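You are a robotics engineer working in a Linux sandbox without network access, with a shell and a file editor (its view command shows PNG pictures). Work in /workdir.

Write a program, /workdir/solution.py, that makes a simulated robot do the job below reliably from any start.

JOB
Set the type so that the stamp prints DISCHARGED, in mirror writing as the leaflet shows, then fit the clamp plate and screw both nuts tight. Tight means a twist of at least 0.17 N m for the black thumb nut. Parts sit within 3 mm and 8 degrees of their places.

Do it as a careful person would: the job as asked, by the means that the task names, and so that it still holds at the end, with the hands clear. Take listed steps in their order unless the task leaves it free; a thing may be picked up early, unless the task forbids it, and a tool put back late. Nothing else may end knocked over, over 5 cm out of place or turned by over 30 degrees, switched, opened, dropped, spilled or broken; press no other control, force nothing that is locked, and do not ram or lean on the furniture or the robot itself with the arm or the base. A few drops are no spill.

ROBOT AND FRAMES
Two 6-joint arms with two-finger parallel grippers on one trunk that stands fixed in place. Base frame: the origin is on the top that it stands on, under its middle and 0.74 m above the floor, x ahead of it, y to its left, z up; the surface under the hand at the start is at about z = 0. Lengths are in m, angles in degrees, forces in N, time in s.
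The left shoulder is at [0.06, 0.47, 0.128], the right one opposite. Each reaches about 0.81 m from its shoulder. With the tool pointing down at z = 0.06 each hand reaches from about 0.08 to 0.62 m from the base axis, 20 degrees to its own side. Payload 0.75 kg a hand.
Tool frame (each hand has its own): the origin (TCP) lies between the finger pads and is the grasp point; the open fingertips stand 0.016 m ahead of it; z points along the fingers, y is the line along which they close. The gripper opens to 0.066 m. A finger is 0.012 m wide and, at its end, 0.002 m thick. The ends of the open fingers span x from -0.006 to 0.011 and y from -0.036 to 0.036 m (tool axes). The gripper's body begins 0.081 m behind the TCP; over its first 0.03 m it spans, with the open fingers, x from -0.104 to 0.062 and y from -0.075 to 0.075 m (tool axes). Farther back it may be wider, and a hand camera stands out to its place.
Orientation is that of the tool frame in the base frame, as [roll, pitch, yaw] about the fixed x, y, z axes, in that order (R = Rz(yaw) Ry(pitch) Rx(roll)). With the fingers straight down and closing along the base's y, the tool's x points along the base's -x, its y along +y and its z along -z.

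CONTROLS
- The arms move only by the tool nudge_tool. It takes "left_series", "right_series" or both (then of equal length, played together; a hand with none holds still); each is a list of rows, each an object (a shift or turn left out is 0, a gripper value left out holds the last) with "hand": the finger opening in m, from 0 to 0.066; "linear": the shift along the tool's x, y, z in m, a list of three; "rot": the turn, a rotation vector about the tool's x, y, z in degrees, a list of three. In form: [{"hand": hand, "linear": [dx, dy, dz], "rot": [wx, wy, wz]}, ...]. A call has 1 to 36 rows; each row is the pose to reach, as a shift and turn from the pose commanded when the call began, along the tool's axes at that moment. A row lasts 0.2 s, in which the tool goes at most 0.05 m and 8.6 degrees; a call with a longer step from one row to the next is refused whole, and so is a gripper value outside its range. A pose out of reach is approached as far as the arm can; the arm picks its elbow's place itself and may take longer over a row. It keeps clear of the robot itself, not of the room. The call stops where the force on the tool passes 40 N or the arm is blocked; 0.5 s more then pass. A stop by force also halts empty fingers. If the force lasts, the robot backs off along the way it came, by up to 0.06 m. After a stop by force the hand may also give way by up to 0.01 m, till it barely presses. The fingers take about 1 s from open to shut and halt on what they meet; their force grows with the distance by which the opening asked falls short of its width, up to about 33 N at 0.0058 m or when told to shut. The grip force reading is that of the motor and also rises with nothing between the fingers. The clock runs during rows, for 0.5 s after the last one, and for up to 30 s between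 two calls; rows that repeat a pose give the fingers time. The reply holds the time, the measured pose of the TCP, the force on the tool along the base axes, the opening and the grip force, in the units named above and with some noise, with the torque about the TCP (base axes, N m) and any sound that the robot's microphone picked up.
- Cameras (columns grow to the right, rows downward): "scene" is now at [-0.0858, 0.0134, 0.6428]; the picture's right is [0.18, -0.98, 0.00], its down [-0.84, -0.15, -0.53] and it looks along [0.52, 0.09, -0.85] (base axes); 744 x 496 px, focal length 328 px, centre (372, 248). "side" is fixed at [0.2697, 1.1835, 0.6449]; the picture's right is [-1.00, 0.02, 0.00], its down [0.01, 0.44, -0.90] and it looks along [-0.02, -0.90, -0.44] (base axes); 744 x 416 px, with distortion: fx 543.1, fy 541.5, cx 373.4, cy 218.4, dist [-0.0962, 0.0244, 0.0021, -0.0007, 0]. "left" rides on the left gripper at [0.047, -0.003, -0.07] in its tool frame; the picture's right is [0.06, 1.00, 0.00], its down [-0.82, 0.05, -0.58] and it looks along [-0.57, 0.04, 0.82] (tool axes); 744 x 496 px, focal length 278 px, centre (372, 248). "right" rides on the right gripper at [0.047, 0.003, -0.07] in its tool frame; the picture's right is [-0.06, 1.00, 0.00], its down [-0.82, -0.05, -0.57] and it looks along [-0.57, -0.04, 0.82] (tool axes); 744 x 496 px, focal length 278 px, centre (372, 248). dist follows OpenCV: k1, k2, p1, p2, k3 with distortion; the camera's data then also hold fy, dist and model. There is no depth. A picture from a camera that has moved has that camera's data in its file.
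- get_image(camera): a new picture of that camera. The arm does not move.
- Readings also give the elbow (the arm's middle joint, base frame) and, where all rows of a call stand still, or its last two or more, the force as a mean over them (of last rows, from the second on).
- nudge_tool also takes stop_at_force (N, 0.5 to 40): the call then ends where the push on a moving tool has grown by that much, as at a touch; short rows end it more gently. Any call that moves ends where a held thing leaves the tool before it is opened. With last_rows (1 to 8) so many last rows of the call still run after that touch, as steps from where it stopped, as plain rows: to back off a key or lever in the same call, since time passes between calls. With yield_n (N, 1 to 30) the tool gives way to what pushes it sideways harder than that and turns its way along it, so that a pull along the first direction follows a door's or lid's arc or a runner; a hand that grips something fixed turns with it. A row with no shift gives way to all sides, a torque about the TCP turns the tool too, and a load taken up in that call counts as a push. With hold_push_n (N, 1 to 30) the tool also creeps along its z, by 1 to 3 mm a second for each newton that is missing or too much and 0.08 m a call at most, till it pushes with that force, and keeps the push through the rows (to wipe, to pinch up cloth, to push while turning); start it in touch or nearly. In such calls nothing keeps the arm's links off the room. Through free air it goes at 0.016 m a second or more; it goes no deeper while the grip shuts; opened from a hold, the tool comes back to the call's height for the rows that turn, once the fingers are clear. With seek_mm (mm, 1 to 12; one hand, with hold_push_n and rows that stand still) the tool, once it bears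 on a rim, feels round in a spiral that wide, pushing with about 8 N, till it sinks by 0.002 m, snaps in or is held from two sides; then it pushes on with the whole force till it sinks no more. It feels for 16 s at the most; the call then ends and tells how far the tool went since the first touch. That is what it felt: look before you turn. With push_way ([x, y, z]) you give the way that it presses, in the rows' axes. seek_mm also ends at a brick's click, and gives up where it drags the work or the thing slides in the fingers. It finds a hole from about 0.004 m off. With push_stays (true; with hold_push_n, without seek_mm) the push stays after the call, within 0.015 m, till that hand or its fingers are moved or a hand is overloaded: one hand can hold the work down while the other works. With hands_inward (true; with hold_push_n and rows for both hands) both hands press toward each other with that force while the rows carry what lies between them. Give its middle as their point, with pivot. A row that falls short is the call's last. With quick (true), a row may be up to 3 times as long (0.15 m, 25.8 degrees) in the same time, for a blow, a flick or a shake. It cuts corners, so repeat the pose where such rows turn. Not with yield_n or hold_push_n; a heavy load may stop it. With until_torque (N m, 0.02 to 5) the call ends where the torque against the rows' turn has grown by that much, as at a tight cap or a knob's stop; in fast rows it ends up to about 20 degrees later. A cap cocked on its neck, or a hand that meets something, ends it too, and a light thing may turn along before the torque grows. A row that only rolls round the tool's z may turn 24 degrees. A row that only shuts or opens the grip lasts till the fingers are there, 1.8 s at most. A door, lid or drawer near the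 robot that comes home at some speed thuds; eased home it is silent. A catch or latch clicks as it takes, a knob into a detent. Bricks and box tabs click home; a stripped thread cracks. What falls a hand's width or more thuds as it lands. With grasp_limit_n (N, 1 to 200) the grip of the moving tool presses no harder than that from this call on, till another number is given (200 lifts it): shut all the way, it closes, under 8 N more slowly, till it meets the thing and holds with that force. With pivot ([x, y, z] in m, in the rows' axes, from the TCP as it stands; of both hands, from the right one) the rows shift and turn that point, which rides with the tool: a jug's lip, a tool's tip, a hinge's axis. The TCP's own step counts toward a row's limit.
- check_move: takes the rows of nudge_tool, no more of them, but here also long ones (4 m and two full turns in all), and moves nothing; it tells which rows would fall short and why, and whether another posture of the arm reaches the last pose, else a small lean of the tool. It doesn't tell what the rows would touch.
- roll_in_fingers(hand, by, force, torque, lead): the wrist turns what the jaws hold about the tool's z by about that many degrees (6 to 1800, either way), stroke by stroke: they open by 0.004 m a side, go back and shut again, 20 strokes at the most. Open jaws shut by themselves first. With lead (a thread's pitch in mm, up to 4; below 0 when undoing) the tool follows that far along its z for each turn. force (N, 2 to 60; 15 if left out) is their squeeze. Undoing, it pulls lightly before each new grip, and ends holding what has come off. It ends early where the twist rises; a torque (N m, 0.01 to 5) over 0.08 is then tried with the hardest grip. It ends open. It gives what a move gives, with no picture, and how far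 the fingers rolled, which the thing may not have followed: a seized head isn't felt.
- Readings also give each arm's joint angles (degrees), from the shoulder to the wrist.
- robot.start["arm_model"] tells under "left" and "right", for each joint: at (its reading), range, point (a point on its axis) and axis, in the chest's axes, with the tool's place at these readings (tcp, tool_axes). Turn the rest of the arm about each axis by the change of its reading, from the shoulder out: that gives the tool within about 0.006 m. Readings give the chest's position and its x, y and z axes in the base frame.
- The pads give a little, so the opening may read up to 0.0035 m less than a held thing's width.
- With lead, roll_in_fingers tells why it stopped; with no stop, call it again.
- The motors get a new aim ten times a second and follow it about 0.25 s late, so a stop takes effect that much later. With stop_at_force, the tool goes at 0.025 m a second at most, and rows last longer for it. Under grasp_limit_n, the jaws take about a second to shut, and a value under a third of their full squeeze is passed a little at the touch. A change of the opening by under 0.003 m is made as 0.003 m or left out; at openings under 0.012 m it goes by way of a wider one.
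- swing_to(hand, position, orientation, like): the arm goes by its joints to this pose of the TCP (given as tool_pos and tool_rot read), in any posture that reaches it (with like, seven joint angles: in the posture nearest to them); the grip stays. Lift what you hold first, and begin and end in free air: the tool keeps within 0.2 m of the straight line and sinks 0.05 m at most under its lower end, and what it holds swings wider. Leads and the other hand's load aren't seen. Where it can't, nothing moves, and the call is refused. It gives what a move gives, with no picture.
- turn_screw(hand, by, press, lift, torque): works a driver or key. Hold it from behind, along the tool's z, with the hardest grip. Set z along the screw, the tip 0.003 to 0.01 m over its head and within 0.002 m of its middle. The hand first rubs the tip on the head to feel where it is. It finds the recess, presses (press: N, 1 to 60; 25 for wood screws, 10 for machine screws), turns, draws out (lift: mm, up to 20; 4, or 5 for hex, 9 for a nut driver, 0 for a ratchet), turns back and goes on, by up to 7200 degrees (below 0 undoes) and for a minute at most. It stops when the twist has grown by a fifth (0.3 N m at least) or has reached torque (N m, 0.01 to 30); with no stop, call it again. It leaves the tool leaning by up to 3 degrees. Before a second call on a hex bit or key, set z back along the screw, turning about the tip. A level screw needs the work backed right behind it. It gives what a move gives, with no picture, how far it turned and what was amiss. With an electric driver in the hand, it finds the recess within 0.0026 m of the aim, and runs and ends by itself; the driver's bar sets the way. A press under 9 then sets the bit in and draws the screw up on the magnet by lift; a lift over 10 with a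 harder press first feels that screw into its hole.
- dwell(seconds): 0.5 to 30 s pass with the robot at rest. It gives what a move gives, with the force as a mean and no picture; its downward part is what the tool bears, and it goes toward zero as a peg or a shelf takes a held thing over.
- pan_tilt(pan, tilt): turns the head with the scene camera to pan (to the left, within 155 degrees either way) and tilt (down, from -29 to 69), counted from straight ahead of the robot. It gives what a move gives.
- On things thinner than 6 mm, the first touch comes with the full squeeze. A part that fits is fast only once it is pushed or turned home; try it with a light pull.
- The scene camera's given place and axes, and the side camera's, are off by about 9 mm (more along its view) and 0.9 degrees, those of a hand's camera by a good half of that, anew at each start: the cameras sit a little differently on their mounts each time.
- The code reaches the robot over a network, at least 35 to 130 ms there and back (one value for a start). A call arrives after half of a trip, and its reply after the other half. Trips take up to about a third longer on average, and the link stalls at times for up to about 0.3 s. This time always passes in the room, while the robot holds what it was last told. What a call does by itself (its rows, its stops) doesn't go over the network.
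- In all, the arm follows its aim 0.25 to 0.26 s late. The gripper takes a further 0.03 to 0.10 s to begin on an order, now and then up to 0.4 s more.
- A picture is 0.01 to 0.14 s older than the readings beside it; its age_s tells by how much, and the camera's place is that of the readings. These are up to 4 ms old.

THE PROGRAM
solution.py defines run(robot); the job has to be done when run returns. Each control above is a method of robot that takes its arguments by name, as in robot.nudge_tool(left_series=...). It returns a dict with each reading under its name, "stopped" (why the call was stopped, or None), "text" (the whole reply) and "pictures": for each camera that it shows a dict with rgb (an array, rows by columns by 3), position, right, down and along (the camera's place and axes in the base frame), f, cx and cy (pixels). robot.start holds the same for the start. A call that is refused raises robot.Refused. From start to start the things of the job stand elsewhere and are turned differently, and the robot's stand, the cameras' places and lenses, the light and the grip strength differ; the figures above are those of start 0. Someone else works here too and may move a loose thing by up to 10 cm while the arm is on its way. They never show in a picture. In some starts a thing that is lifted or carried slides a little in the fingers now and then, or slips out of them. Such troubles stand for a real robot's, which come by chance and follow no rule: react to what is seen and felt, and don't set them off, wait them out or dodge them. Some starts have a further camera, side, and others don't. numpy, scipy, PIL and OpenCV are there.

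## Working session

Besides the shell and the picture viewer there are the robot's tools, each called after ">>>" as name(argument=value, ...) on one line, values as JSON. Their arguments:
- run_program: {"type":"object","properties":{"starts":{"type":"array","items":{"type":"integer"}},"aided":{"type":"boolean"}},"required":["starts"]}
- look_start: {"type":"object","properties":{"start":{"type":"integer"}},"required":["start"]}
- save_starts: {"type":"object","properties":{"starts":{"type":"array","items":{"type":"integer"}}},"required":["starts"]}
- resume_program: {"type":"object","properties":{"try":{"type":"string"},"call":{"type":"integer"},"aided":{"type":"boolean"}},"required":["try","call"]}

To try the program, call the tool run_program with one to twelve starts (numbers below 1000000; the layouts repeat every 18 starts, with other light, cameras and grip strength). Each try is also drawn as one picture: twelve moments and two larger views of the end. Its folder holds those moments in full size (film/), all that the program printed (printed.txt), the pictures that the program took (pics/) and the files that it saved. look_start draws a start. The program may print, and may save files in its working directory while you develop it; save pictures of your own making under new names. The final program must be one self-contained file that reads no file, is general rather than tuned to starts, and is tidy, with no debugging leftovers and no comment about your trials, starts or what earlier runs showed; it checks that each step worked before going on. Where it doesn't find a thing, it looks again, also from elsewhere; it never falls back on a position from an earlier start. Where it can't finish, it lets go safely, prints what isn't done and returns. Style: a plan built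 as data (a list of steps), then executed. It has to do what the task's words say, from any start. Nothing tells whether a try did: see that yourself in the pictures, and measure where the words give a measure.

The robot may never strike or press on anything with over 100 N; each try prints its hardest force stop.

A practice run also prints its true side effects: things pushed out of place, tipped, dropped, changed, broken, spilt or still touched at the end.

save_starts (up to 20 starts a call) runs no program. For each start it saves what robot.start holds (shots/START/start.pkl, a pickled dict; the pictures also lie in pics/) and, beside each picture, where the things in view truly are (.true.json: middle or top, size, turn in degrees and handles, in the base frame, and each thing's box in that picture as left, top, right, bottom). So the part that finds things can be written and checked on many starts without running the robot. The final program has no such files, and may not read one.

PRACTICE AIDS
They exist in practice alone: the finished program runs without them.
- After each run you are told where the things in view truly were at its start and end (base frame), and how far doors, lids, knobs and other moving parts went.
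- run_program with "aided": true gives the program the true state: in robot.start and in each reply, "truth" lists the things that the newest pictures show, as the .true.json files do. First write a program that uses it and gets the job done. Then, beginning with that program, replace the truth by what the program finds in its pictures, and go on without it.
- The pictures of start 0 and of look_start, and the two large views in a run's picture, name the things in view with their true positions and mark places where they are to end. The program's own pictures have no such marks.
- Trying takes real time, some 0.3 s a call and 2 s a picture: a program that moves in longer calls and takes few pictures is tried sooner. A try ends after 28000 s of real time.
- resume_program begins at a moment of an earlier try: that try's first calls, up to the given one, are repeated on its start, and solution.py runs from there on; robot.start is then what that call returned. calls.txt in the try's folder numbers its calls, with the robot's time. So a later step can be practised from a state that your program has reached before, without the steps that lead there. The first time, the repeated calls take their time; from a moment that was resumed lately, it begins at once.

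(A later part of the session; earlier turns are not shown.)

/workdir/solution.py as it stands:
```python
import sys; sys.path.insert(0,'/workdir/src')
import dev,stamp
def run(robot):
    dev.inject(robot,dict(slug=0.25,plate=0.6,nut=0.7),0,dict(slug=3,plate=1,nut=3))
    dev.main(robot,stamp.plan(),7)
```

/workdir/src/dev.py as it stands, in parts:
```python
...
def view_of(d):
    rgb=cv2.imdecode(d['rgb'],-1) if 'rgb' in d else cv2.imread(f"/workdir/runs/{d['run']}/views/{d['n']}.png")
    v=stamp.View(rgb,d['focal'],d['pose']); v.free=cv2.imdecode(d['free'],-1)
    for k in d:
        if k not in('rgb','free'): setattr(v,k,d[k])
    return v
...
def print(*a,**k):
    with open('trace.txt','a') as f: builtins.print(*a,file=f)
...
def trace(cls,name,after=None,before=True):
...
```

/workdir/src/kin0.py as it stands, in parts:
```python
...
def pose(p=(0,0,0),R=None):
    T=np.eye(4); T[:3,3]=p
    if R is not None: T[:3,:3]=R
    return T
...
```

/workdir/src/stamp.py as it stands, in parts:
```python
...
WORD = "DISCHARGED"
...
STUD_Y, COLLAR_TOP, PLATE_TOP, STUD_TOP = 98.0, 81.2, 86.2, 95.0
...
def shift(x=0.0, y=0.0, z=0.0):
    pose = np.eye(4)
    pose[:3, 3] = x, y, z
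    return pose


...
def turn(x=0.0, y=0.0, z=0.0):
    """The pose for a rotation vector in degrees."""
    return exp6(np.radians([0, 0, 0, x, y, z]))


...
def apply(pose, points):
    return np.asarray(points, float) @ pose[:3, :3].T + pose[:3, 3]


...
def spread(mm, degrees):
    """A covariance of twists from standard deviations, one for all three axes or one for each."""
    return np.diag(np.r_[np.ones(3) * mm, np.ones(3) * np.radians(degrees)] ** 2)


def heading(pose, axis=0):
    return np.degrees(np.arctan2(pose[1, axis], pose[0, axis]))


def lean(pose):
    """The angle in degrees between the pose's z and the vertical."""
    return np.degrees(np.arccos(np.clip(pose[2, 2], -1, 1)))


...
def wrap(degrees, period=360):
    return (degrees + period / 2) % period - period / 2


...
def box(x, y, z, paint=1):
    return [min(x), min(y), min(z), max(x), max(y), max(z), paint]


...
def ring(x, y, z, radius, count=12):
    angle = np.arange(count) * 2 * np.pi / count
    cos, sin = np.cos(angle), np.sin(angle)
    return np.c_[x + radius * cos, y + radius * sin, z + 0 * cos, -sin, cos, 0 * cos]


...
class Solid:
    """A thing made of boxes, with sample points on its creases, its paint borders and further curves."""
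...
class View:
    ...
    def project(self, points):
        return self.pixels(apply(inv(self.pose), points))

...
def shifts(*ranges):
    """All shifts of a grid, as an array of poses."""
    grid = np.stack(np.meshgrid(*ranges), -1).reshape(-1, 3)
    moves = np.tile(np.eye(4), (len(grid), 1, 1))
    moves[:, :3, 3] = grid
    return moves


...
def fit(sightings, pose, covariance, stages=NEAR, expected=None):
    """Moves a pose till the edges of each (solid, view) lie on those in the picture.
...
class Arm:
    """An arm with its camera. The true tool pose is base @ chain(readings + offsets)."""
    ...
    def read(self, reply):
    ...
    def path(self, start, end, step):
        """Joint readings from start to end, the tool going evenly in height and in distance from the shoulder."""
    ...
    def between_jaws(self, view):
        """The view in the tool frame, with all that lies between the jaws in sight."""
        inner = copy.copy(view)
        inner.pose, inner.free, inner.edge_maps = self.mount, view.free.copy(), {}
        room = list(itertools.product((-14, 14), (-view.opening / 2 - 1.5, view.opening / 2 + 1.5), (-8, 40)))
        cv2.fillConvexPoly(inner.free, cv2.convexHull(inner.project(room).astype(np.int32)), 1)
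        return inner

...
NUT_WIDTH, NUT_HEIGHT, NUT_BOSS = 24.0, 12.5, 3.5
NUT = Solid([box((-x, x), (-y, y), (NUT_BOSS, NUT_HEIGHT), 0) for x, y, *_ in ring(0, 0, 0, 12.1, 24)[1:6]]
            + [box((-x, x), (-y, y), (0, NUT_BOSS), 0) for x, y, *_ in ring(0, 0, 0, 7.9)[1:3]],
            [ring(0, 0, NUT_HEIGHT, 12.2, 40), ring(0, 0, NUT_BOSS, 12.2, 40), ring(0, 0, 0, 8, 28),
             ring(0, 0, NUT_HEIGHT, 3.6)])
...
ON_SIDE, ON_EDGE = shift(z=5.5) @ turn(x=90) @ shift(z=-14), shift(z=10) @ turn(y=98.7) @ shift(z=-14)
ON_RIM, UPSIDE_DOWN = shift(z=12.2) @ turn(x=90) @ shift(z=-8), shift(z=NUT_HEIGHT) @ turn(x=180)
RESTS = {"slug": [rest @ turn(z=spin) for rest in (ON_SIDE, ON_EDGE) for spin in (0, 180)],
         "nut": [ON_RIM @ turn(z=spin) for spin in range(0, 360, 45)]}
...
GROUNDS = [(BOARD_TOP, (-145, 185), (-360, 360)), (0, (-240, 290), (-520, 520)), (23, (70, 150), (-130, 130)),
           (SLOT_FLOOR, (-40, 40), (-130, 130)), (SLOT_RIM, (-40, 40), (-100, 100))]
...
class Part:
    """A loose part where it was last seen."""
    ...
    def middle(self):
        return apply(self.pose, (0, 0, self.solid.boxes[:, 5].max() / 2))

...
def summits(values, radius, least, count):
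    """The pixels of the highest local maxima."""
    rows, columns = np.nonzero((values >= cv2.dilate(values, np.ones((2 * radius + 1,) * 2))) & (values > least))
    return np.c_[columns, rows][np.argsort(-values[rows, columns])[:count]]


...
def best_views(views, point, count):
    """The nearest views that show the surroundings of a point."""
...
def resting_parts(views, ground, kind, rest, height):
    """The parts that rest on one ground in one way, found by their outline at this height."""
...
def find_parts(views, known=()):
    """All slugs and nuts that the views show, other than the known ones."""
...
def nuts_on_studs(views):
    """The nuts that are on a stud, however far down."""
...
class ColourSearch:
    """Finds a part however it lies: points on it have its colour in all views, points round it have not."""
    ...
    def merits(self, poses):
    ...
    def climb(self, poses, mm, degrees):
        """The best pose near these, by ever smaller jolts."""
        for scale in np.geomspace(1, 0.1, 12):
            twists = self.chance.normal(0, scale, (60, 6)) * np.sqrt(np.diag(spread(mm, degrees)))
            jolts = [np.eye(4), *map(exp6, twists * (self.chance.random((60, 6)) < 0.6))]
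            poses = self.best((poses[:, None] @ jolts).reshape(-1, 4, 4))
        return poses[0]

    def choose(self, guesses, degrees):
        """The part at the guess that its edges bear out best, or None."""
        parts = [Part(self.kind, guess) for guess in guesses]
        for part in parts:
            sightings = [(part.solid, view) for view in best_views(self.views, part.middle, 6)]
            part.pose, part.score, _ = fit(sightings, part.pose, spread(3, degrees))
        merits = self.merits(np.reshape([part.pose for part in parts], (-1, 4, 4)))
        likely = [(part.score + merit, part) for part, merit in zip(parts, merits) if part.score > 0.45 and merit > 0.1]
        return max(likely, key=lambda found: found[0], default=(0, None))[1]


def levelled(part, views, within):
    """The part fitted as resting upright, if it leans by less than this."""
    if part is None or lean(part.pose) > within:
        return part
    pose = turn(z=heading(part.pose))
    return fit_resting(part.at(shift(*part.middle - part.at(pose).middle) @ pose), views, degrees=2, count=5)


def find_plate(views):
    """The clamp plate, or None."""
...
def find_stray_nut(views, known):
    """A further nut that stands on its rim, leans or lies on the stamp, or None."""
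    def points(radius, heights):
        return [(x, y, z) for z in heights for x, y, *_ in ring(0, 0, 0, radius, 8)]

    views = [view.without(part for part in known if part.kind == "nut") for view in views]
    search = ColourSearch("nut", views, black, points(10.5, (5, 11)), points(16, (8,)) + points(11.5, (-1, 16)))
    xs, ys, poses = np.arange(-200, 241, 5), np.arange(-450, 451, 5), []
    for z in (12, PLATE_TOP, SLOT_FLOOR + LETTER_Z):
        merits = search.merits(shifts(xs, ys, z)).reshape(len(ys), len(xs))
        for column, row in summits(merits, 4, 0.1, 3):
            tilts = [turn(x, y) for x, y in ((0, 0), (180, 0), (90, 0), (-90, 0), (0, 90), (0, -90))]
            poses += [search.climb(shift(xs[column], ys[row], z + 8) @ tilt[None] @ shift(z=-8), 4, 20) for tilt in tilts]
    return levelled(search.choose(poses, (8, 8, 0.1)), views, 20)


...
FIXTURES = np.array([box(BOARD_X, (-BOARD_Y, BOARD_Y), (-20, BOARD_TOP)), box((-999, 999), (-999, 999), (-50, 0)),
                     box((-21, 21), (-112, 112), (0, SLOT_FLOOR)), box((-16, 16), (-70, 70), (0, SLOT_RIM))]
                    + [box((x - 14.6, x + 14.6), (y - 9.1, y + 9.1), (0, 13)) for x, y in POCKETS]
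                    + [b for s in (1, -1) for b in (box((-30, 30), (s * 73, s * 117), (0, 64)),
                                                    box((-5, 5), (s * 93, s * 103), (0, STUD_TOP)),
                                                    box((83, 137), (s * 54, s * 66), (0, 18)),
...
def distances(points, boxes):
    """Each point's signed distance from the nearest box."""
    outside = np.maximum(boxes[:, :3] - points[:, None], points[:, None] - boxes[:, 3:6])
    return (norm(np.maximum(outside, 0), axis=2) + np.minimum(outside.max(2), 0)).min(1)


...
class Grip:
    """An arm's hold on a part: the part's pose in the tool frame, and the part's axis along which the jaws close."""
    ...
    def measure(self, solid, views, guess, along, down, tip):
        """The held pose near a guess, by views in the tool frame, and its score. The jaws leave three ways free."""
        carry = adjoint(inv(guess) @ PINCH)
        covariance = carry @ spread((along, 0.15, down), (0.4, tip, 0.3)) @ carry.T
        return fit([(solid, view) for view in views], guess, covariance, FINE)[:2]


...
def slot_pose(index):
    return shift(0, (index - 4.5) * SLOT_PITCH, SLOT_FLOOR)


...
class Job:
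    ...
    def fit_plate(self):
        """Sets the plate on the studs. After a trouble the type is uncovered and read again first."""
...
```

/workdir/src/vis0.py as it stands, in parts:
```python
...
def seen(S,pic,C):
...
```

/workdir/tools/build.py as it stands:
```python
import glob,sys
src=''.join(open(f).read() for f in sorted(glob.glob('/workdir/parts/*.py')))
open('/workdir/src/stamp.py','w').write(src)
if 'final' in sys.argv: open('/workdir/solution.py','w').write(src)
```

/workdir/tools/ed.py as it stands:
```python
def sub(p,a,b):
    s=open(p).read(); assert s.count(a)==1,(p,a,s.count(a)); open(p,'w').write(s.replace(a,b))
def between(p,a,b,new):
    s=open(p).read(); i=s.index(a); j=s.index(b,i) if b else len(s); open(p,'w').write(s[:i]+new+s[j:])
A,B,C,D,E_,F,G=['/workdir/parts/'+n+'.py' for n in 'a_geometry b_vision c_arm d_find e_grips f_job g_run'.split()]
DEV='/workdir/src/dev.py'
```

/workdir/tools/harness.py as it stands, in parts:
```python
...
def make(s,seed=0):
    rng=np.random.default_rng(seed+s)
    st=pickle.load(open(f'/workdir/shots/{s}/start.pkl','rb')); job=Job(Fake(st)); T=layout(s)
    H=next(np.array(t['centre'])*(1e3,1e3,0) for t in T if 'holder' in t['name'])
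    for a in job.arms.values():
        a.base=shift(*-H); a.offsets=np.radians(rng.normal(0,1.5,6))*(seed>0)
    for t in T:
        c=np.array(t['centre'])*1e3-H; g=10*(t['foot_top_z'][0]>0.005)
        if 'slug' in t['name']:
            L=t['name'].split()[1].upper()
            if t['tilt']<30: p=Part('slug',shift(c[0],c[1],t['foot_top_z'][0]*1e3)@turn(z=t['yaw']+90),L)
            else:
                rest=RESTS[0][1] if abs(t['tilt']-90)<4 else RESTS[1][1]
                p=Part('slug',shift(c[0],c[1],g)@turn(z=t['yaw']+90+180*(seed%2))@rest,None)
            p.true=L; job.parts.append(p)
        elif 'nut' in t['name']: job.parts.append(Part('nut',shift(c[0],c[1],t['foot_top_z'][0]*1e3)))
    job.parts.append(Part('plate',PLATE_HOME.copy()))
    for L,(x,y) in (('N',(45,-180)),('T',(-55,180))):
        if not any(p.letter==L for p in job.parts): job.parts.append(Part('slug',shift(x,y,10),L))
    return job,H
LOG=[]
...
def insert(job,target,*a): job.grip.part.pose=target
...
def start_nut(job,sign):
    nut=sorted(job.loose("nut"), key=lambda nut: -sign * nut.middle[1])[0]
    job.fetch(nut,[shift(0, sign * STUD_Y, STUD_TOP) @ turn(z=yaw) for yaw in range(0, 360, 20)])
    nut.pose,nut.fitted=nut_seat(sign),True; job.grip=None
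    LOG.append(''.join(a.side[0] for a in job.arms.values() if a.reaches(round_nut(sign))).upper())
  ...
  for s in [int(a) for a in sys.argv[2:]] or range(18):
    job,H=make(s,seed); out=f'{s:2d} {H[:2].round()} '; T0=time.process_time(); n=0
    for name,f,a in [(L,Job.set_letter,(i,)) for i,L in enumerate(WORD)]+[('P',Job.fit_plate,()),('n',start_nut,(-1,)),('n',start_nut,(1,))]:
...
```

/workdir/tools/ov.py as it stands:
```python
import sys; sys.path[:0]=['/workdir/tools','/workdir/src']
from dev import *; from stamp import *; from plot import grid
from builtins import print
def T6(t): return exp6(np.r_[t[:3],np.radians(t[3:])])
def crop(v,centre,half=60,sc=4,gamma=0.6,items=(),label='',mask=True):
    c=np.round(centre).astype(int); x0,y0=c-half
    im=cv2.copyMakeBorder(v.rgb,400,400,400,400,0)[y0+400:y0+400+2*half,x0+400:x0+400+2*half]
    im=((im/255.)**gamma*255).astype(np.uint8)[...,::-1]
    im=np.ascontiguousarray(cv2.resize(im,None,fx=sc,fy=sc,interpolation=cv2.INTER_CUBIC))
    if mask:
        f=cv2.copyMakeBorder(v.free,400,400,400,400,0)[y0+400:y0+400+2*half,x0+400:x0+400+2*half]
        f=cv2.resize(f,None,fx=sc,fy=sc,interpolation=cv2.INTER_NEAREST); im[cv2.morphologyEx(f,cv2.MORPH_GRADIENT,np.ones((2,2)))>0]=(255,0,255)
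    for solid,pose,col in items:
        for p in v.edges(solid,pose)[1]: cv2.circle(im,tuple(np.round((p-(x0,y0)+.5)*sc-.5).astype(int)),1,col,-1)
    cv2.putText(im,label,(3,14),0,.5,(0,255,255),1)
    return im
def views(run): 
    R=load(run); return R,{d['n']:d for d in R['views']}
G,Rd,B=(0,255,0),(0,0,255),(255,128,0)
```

```bash
cd /workdir && python - <<'E'
import sys; sys.path.insert(0,'tools')
from ed import *
sub(D,'''        for column, row in summits(merits, 4, 0.1, 3):
            tilts = [turn(x, y) for x, y in ((0, 0), (180, 0), (90, 0), (-90, 0), (0, 90), (0, -90))]
            poses += [search.climb(shift(xs[column], ys[row], z + 8) @ tilt[None] @ shift(z=-8), 4, 20) for tilt in tilts]
''','''        for (column, row), tilt in itertools.product(summits(merits, 4, 0.1, 3), tilts):
            poses.append(search.climb(shift(xs[column], ys[row], z + 8) @ tilt[None] @ shift(z=-8), 4, 20))
''')
sub(D,'''    xs, ys, poses = np.arange(-200, 241, 5)''','''    tilts = [turn(x, y) for x, y in ((0, 0), (180, 0), (90, 0), (-90, 0), (0, 90), (0, -90))]
    xs, ys, poses = np.arange(-200, 241, 5)''')
sub('/workdir/tools/harness.py',"RESTS[0][1] if abs(t['tilt']-90)<4 else RESTS[1][1]","ON_SIDE if abs(t['tilt']-90)<4 else ON_EDGE")
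sub('/workdir/tools/harness.py',"job,H=make(s,seed); out","job,H=make(s,seed); job.type_read=True; out")
E
python tools/build.py
cat > tools/surv.py <<'E'
import sys; sys.path.insert(0,'/workdir/tools')
from ov import *
import glob,time,re
def surveys(run):
    R,V=views(run); ends=[int(x) for x in re.findall(r'\[(\d+)\] survey ->',open(f'/workdir/runs/{run}/trace.txt').read())]
    return [[d for n,d in V.items() if d['tag']=='survey' and a<n<=b] for a,b in zip([0]+ends,ends)]
def desc(p):
    if p is None: return 'None'
    q=p.pose; return f"{p.middle.round(1)} yaw{wrap(heading(q,1)-90,180):.1f} n{q[:3,2].round(2)} s{p.score:.2f}"
E
cat > /tmp/t1.py <<'E'
import sys; sys.path.insert(0,'/workdir/tools')
from surv import *
for run in sorted(glob.glob('/workdir/runs/030_*')+glob.glob('/workdir/runs/029_*'))+['/031_start126']:
    run=run.split('/')[-1]
    for S in surveys(run):
        vs=[view_of(d) for d in S]; t=time.time(); print(run,S[0]['n'],desc(find_plate(vs)),f'{time.time()-t:.0f}s',flush=True)
E
cat > /tmp/t2.py <<'E'
import sys; sys.path.insert(0,'/workdir/tools')
from surv import *
for run,lo in (('031_start137',680),('031_start135',730),('031_start139',900)):
    for S in surveys(run):
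        if S[0]['n']<lo: continue
        vs=[view_of(d) for d in S]; t=time.time(); known=[Part('plate',shift(z=COLLAR_TOP))]+list(nuts_on_studs(vs))
        ps=[p for p in find_parts(vs,known) if p.kind=='nut']; t1=time.time()
        print(run[4:],S[0]['n'],len(known)-1,[desc(p) for p in ps],'stray',desc(find_stray_nut(vs,known+ps)),f'{t1-t:.0f}+{time.time()-t1:.0f}s',flush=True)
E
export OMP_NUM_THREADS=1; (python /tmp/t1.py > /tmp/t1.txt 2>&1 &) ; timeout 570 python /tmp/t2.py; cat /tmp/t1.txt
```

```text
start137 681 0 ['[ 75.3 211.3  16.4] yaw0.0 n[-0. -0.  1.] s0.65'] stray [24.7  0.4 85.1] yaw63.5 n[ 0.92  0.   -0.38] s0.79 22+15s
start137 727 0 ['[86.5 82.9 16.5] yaw-0.0 n[-0.  0.  1.] s0.71'] stray [ 52.2 -86.6  22.2] yaw-10.2 n[ 0.98 -0.18 -0.  ] s0.61 18+22s
start137 797 0 ['[ 56.9 -17.1  16.3] yaw-0.0 n[-0.  0.  1.] s0.47'] stray [-31.2  32.1 103.6] yaw-3.4 n[-0.96 -0.02 -0.27] s0.54 16+9s
start137 828 0 ['[ 57.1 -16.9  16.5] yaw0.0 n[-0. -0.  1.] s0.74'] stray [24.3 20.7 84.6] yaw59.9 n[ 0.92  0.01 -0.4 ] s0.77 16+17s
start137 953 1 [] stray [ 52.2 -86.4  22.5] yaw-10.6 n[ 0.98 -0.18 -0.  ] s0.62 16+10s
start137 984 1 [] stray [-30.3  28.9 101. ] yaw-4.0 n[-0.98  0.04 -0.21] s0.48 15+10s
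start137 1015 1 [] stray [24.5 -3.3 84. ] yaw-10.2 n[ 0.92  0.   -0.39] s0.76 16+20s
start137 1046 1 [] stray [ 52.2 -86.5  22.1] yaw-10.3 n[ 0.98 -0.18 -0.  ] s0.63 18+12s
start137 1077 1 [] stray [ 51.9 -86.3  22.5] yaw-8.1 n[ 0.99 -0.14 -0.01] s0.45 14+8s
start137 1108 1 [] stray [  5.3 -15.4  86. ] yaw1.7 n[-0.88 -0.    0.48] s0.51 15+18s
start135 740 0 ['[ 47.1 217.2  16.2] yaw0.0 n[0. 0. 1.] s0.71', '[  84.6 -123.3   16.6] yaw0.0 n[0. 0. 1.] s0.70'] stray [21.3 34.8 76.2] yaw-7.6 n[ 0.95  0.01 -0.31] s0.77 14+16s
start135 888 1 ['[ 50.5 217.7  16.4] yaw0.0 n[0. 0. 1.] s0.66'] stray [ 25.8 -13.8  80.6] yaw0.3 n[-1.    0.01 -0.08] s0.47 16+12s
start135 939 1 ['[ 52.3 222.5  16.3] yaw-0.0 n[ 0.    0.01 -1.  ] s0.50'] stray None 16+8s
start135 970 1 ['[ 51.  221.8  16.1] yaw0.0 n[ 0.    0.01 -1.  ] s0.49'] stray [22.3 37.3 77.9] yaw-3.7 n[ 0.95  0.01 -0.3 ] s0.74 14+18s
start139 913 1 [] stray [22.9 -6.4 80.9] yaw2.7 n[ 0.95  0.01 -0.32] s0.75 15+19s
start139 944 1 ['[-49.2  32.7  16.3] yaw-0.0 n[-0.  0.  1.] s0.78'] stray [26.  -0.5 78.2] yaw3.4 n[ 1.   -0.01  0.08] s0.46 14+11s
start139 991 1 ['[-97.1  46.8  16.8] yaw-0.0 n[-0.01  0.   -1.  ] s0.67'] stray [-10.4  -1.1  19. ] yaw-23.3 n[0.95 0.02 0.31] s0.56 16+7s
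start139 1039 1 [] stray [  4.4 -23.5  89.4] yaw-25.4 n[ 0.86 -0.   -0.52] s0.53 16+17s
029_start20 29 [110.3  -0.2  19.9] yaw0.0 n[-0.01 -0.    1.  ] s0.62 15s
029_start28 29 [110.4   0.1  20.1] yaw-0.1 n[-0.01  0.    1.  ] s0.64 10s
029_start30 29 [110.3  -0.2  19.9] yaw-0.0 n[-0.01 -0.    1.  ] s0.64 13s
029_start32 29 [110.1  -0.1  20. ] yaw0.2 n[-0.01 -0.    1.  ] s0.61 10s
029_start33 29 [110.3   0.2  19.9] yaw-0.1 n[-0.01  0.    1.  ] s0.62 10s
029_start34 29 [110.3  -0.1  20. ] yaw0.2 n[-0.01 -0.    1.  ] s0.63 14s
029_start34 449 [ 22.1 187.2  15.1] yaw63.9 n[0. 0. 1.] s0.65 13s
029_start34 498 [102.2  28.3  18.5] yaw-23.9 n[-0.01 -0.05  1.  ] s0.70 10s
030_start107 29 [110.3  -0.1  19.8] yaw0.1 n[-0.01 -0.    1.  ] s0.62 9s
030_start109 29 [110.3  -0.   20.1] yaw-0.1 n[-0.01  0.    1.  ] s0.69 9s
030_start111 29 [110.3  -0.1  19.9] yaw0.1 n[-0.01 -0.    1.  ] s0.62 12s
030_start112 29 [110.6   0.1  19.8] yaw-0.2 n[-0.01  0.01  1.  ] s0.69 12s
030_start114 29 [110.3  -0.2  20.2] yaw-0.1 n[-0.01  0.    1.  ] s0.65 9s
030_start116 29 [110.2  -0.3  19.8] yaw0.1 n[-0.01 -0.    1.  ] s0.63 9s
031_start126 29 [110.1   0.1  20. ] yaw-0.1 n[-0.01  0.    1.  ] s0.58 9s
031_start126 426 [93.2 -1.1 17.2] yaw-0.3 n[-0.29  0.    0.96] s0.71 12s
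031_start126 457 [93.1 -1.3 17. ] yaw-0.3 n[-0.2  -0.    0.98] s0.76 11s
031_start126 540 [-2.6  1.9 98.8] yaw0.3 n[-0.63 -0.    0.77] s0.54 13s
031_start126 571 [-2.1  1.7 98. ] yaw0.3 n[-0.56 -0.    0.83] s0.62 13s
031_start126 614 None 15s
031_start126 645 [-9.2  1.1 96. ] yaw0.1 n[-0.86 -0.    0.51] s0.60 11s
```

```bash
cd /workdir && cat > /tmp/t3.py <<'E'
import sys; sys.path.insert(0,'/workdir/tools')
from surv import *
import stamp
def choose(self,guesses,degrees):
    parts=[Part(self.kind,g) for g in guesses]; out=[]
    for part in parts:
        bv=best_views(self.views, part.middle, 6)
        part.pose, part.score, _ = fit([(part.solid,v) for v in bv], part.pose, spread(3, degrees))
        if part.score<0.4: continue
        ins=[];outs=[]
        for v in bv:
            m=self.maps[self.views.index(v)]; px=np.clip(v.project(apply(part.pose,self.probes))+.5,0,v.size-1).astype(int); c=m[px[:,1],px[:,0]]+self.EVEN
            ins.append(c[self.weights>0].mean()); outs.append(c[self.weights<0].mean())
        out.append((part,self.merits(part.pose[None])[0],np.mean(ins),np.mean(outs),len(bv)))
    out.sort(key=lambda o:-o[0].score); seen=[]
    for p,m,i,o,n in out:
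        if all(norm(p.middle-s)>12 for s in seen): seen.append(p.middle); print(f'    {p.middle.round()} ln{lean(p.pose):.0f} s{p.score:.2f} m{m:.2f} in{i:.2f} out{o:.2f} n{n}')
ColourSearch.choose=choose
run,lo=sys.argv[1],int(sys.argv[2])
for S in surveys(run):
    if S[0]['n']<lo: continue
    vs=[view_of(d) for d in S]; print(run,S[0]['n']); find_stray_nut(vs,list(nuts_on_studs(vs)))
E
export OMP_NUM_THREADS=1; (python /tmp/t3.py 031_start139 900 > /tmp/t1.txt 2>&1 &) ; timeout 570 python /tmp/t3.py 031_start137 950; cat /tmp/t1.txt
```

```text
031_start137 953
    [ 52. -86.  23.] ln90 s0.62 m0.47 in0.82 out0.34 n6
    [-166.   23.   97.] ln148 s0.50 m0.28 in0.95 out0.31 n5
031_start137 984
    [-30.  29. 101.] ln102 s0.48 m0.14 in0.43 out0.16 n6
    [ 52. -86.  23.] ln90 s0.45 m0.36 in0.65 out0.31 n6
031_start137 1015
    [25. -3. 84.] ln113 s0.76 m0.24 in0.80 out0.61 n6
    [ 8. 25. 92.] ln60 s0.58 m0.17 in0.51 out0.34 n6
    [-0. -6. 76.] ln61 s0.56 m0.43 in0.88 out0.39 n6
    [-164.   23.   98.] ln151 s0.55 m0.27 in0.94 out0.29 n5
    [  6. -29.  88.] ln61 s0.54 m0.28 in0.64 out0.35 n6
    [  2. -41.  86.] ln119 s0.53 m0.25 in0.70 out0.37 n6
    [ 52. -86.  22.] ln89 s0.47 m0.35 in0.70 out0.42 n6
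    [  3. -12.  87.] ln122 s0.41 m0.44 in0.77 out0.37 n6
031_start137 1046
    [ 52. -87.  22.] ln90 s0.63 m0.47 in0.81 out0.34 n6
    [-167.   25.   97.] ln148 s0.55 m0.27 in0.94 out0.31 n5
    [25. -5. 81.] ln93 s0.43 m0.28 in0.63 out0.29 n6
031_start137 1077
    [ 52. -87.  22.] ln90 s0.46 m0.34 in0.61 out0.32 n6
031_start137 1108
    [17. -9. 96.] ln119 s0.68 m-0.36 in0.01 out0.63 n6
    [-164.   27.   99.] ln157 s0.53 m0.26 in0.96 out0.36 n5
    [  5. -15.  86.] ln61 s0.51 m0.31 in0.69 out0.33 n6
    [  5. -41.  86.] ln61 s0.50 m0.23 in0.68 out0.38 n6
    [ 52. -86.  22.] ln89 s0.47 m0.35 in0.72 out0.44 n6
    [-169.   15.   92.] ln26 s0.41 m0.22 in0.93 out0.43 n6
```

```bash
cd /workdir && python - <<'E'
import sys; sys.path.insert(0,'tools')
from ed import *
between(D,"    tilts = [turn(x, y) for x, y in ((0, 0), (180","    return levelled(search.choose(poses, (8",'''    ground = shifts(np.arange(-200, 241, 5), np.arange(-450, 451, 5), 12)
    zones = [ground[(abs(ground[:, :2, 3]) > (30, 120)).any(1)],
             *(shifts(np.arange(-15, 16, 5), s * np.arange(80, 116, 5), PLATE_TOP) for s in (1, -1))]
    tilts = [shift(z=8) @ turn(x, y) @ shift(z=-8) for x, y in ((0, 0), (180, 0), (90, 0), (-90, 0), (0, 90), (0, -90))]
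    poses = [search.climb(rough @ tilt, 4, 20) for rough in map(search.best, zones) for tilt in tilts]
''')
sub(D,"leans or lies on the stamp, or None","leans or lies beside a stud, or None")
between(D,"        merits = self.merits(np.reshape","def levelled",'''        scores = np.array([part.score for part in parts])
        totals = (scores + self.merits(np.array([part.pose for part in parts]))) * (scores > 0.38)
        return parts[totals.argmax()] if totals.max() > 0.7 else None


''')
E
python tools/build.py; awk 'length>120' src/stamp.py
cat > /tmp/t2.py <<'E'
import sys; sys.path.insert(0,'/workdir/tools')
from surv import *
for run,lo in eval(sys.argv[1]):
    for S in surveys(run):
        if S[0]['n']<lo: continue
        vs=[view_of(d) for d in S]; t=time.time(); known=[Part('plate',shift(z=COLLAR_TOP))]+list(nuts_on_studs(vs))
        ps=[p for p in resting_parts(vs,GROUNDS[0],'nut',np.eye(4),NUT_HEIGHT)]; t1=time.time()
        print(run[4:],S[0]['n'],len(known)-1,len(ps),'stray',desc(find_stray_nut(vs,known+ps)),f'{time.time()-t1:.0f}s',flush=True)
E
export OMP_NUM_THREADS=1; (python /tmp/t2.py "(('031_start135',730),('031_start139',900),('031_start131',800))" > /tmp/t1.txt 2>&1 &) ; timeout 570 python /tmp/t2.py "(('031_start137',680),('031_start133',900))"; sleep 20; cat /tmp/t1.txt
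```

```text
start137 681 0 1 stray [ 52.3 -85.8  21.9] yaw-9.4 n[ 0.99 -0.17  0.02] s0.48 8s
start137 727 0 1 stray [ 52.2 -86.5  22.2] yaw-10.4 n[ 0.98 -0.18 -0.  ] s0.62 8s
start137 797 0 1 stray [ 54.7 -86.   24.2] yaw6.9 n[ 0.89 -0.03  0.45] s0.39 6s
start137 828 0 1 stray [ 52.3 -85.9  22.2] yaw-8.4 n[ 0.99 -0.17  0.01] s0.49 7s
start137 953 1 0 stray [ 52.2 -86.4  22.6] yaw-10.0 n[ 0.98 -0.18 -0.  ] s0.63 7s
start137 984 1 0 stray [ 52.  -86.3  22.6] yaw-9.5 n[ 0.99 -0.16 -0.  ] s0.45 11s
start137 1015 1 0 stray [ 52.2 -85.9  22.3] yaw-9.6 n[ 0.98 -0.17  0.02] s0.47 6s
start137 1046 1 0 stray [ 52.2 -86.6  22.1] yaw-10.4 n[ 0.98 -0.18 -0.  ] s0.63 6s
start137 1077 1 0 stray [ 52.  -86.3  22.7] yaw-10.4 n[ 0.99 -0.15 -0.  ] s0.44 6s
start137 1108 1 0 stray [ 52.2 -85.8  22.1] yaw-9.3 n[ 0.99 -0.17  0.01] s0.47 8s
start133 934 1 1 stray None 8s
start133 983 1 1 stray None 6s
start135 740 0 2 stray None 6s
start135 888 1 1 stray None 8s
start135 939 1 1 stray None 8s
start135 970 1 1 stray None 7s
start139 913 1 0 stray [  6.4 -56.7  86. ] yaw1.9 n[-0.91 -0.01  0.41] s0.42 7s
start139 944 1 1 stray None 6s
start139 991 1 1 stray None 7s
start139 1039 1 0 stray [-75.7  57.3  18.8] yaw-12.0 n[ 0.74 -0.   -0.67] s0.38 6s
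start139 1070 1 1 stray None 6s
start131 843 1 1 stray None 6s
start131 890 1 1 stray None 8s
start131 938 1 1 stray None 6s
```

```bash
cd /workdir && cat > /tmp/t4.py <<'E'
import sys; sys.path.insert(0,'/workdir/tools')
from surv import *
import types
OLD=Solid([box((-x, x), (-y, y), (0, NUT_HEIGHT), 0) for x, y, *_ in ring(0, 0, 0, 12.1, 24)[1:6]],[ring(0, 0, NUT_HEIGHT, 12.2, 40), ring(0, 0, 0.7, 12.2, 40), ring(0, 0, NUT_HEIGHT, 3.6, 12)])
D=[]
for run in sorted(glob.glob('/workdir/runs/030_*')+glob.glob('/workdir/runs/029_*')):
    run=run.split('/')[-1]; R,V=views(run)
    for d in V.values():
        if d.get('grip') and d['grip'][0]=='nut':
            v=view_of(d); inner=Arm.between_jaws(types.SimpleNamespace(mount=d['mount']),v); held=d['grip'][2]
            a=Grip.measure(None,OLD,[inner],held,0.4,0.3,0.6); b=Grip.measure(None,NUT,[inner],held,0.4,0.3,0.6)
            D.append([*(b[0]-a[0])[:3,3],a[1],b[1]])
D=np.array(D); print(len(D),D.mean(0),D.std(0),D.min(0),np.sort(D[:,4])[:8],np.sort(D[:,3])[:8])
E
OMP_NUM_THREADS=1 python /tmp/t4.py
cat > /tmp/t5.py <<'E'
import sys; sys.path.insert(0,'/workdir/tools')
from harness import *
rng=np.random.default_rng(int(sys.argv[1]))
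for k in range(14):
    s=int(rng.integers(18)); job,H=make(s,1); job.type_read=True
    job.parts=[p for p in job.parts if p.letter in('N','T')]+[Part('slug',slot_pose(i),L) for i,L in enumerate(WORD)]
    for p in job.parts[2:]: p.fitted=True
    LOG.clear(); t0=time.process_time()
    try:
        if k%2:
            job.parts.append(Part('plate',shift(z=COLLAR_TOP))); job.parts[-1].fitted=True
            while True:
                x,y=rng.uniform(-100,140),rng.uniform(-250,250)
                if distances(np.array([[x,y,12.]]),FIXTURES[2:])[0]>16 and all(norm(p.middle[:2]-(x,y))>30 for p in job.parts): break
            rest=(ON_RIM,UPSIDE_DOWN)[k//2%2]; nut=Part('nut',shift(x,y,10)@turn(z=rng.uniform(0,360))@rest); job.parts.append(nut); what=f'nut {x:.0f},{y:.0f} ln{lean(nut.pose):.0f}'
            start_nut(job,1)
        else:
            x,z,roll=[(-2.4,98.7,-38),(2.4,98.7,38),(-9,96,-60),(9,96,60),(3,104.5,0),(93,17.2,-14),(0,97.5,8)][k//2]
            job.parts.append(Part('plate',shift(x,1,z)@turn(y=roll)@shift(z=-2.5))); what=f'plate {x} {roll}'
            job.fit_plate()
    except Failed as e: LOG.append(f'FAIL({e})')
    print(s,H[:2].round(),what,' '.join(LOG),f'{time.process_time()-t0:.0f}s',flush=True)
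E
export OMP_NUM_THREADS=1; (timeout 500 python /tmp/t5.py 2 > /tmp/t5.txt 2>&1 &) ; timeout 500 python /tmp/t5.py 1; cat /tmp/t5.txt
```

```text
81 [ 0.27 -0.01 -0.02  0.34  0.33] [0.16 0.03 0.03 0.06 0.09] [-0.04 -0.08 -0.09  0.2   0.19] [0.19 0.19 0.2  0.2  0.2  0.2  0.21 0.21] [0.2  0.23 0.24 0.24 0.25 0.26 0.26 0.26]
8 [235. -25.] plate -2.4 -38 l38/1 ^ r0/4 0s
9 [185.  25.] nut 128,-178 ln90 r33/6 ^ r0/2 > l0/2 L 2s
4 [335.  75.] plate 2.4 38 l38/1 ^ l0/4 0s
5 [185. -25.] nut 2,164 ln180 l33/1 > l10/1 > l33/6 ^ l0/2 L 1s
11 [185. -25.] plate -9 -60 r64/-0 ^ r0/4 1s
9 [185.  25.] nut -93,127 ln90 l0/1n > l33/1 ^ l0/2 L 0s
14 [235. -25.] plate 9 60 r60/-0 ^ r0/4 1s
5 [185. -25.] nut 89,-98 ln180 r28/1 > r33/1 ^ r0/2 > l0/2 L 5s
17 [235. -25.] plate 3 0 r0/12 > r0/4 0s
2 [185.  25.] nut -3,-148 ln90 FAIL(there is no way to take a nut) 0s
0 [285.  25.] plate 93 -14 FAIL(there is no way to take a plate) 1s
13 [185.  25.] nut 135,231 ln180 l33/1 > l0/8 > l33/6 ^ l0/2 L 0s
5 [185. -25.] plate 0 8 r8/10 > r0/4 0s
9 [185.  25.] nut 133,8 ln90 l0/2 > r33/6 ^ l0/2 L 2s
15 [235. -25.] plate -2.4 -38 l38/1 ^ r0/4 0s
4 [335.  75.] nut -28,157 ln90 l0/8 > l33/6 ^ l0/2 L 0s
6 [235. -25.] plate 2.4 38 r38/1 ^ r0/4 0s
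10 [185.  25.] nut 75,-156 ln180 r33/1n > r20/1 > r33/6 ^ r0/2 > FAIL(there is no way to take a nut) 11s
10 [185.  25.] plate -9 -60 l64/-0 ^ l0/4 1s
4 [335.  75.] nut 58,31 ln90 l20/-2 > l33/3 ^ l0/2 L 1s
13 [185.  25.] plate 9 60 l60/-0 ^ l0/4 1s
```

```bash
cd /workdir && ls && ls parts src tools && wc -l parts/*.py src/*.py && cat solution.py && cat tools/build.py
```

```text
parts
pics
runs
shots
solution.py
src
start0
tools
v
parts:
a_geometry.py
b_vision.py
c_arm.py
d_find.py
e_grips.py
f_job.py
g_run.py

src:
__pycache__
arm0.py
dev.py
kin0.py
stamp.py
vis0.py
wrapper.py

tools:
build.py
digest.py
ed.py
harness.py
mont.py
ov.py
plot.py
surv.py
   103 parts/a_geometry.py
   261 parts/b_vision.py
   392 parts/c_arm.py
   371 parts/d_find.py
   116 parts/e_grips.py
   554 parts/f_job.py
    39 parts/g_run.py
    45 src/arm0.py
   172 src/dev.py
    37 src/kin0.py
  1836 src/stamp.py
   144 src/vis0.py
     3 src/wrapper.py
  4073 total
import sys; sys.path.insert(0,'/workdir/src')
import dev,stamp
def run(robot):
    dev.inject(robot,dict(slug=0.25,plate=0.6,nut=0.7),0,dict(slug=3,plate=1,nut=3))
    dev.main(robot,stamp.plan(),7)
import glob,sys
src=''.join(open(f).read() for f in sorted(glob.glob('/workdir/parts/*.py')))
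open('/workdir/src/stamp.py','w').write(src)
if 'final' in sys.argv: open('/workdir/solution.py','w').write(src)
```

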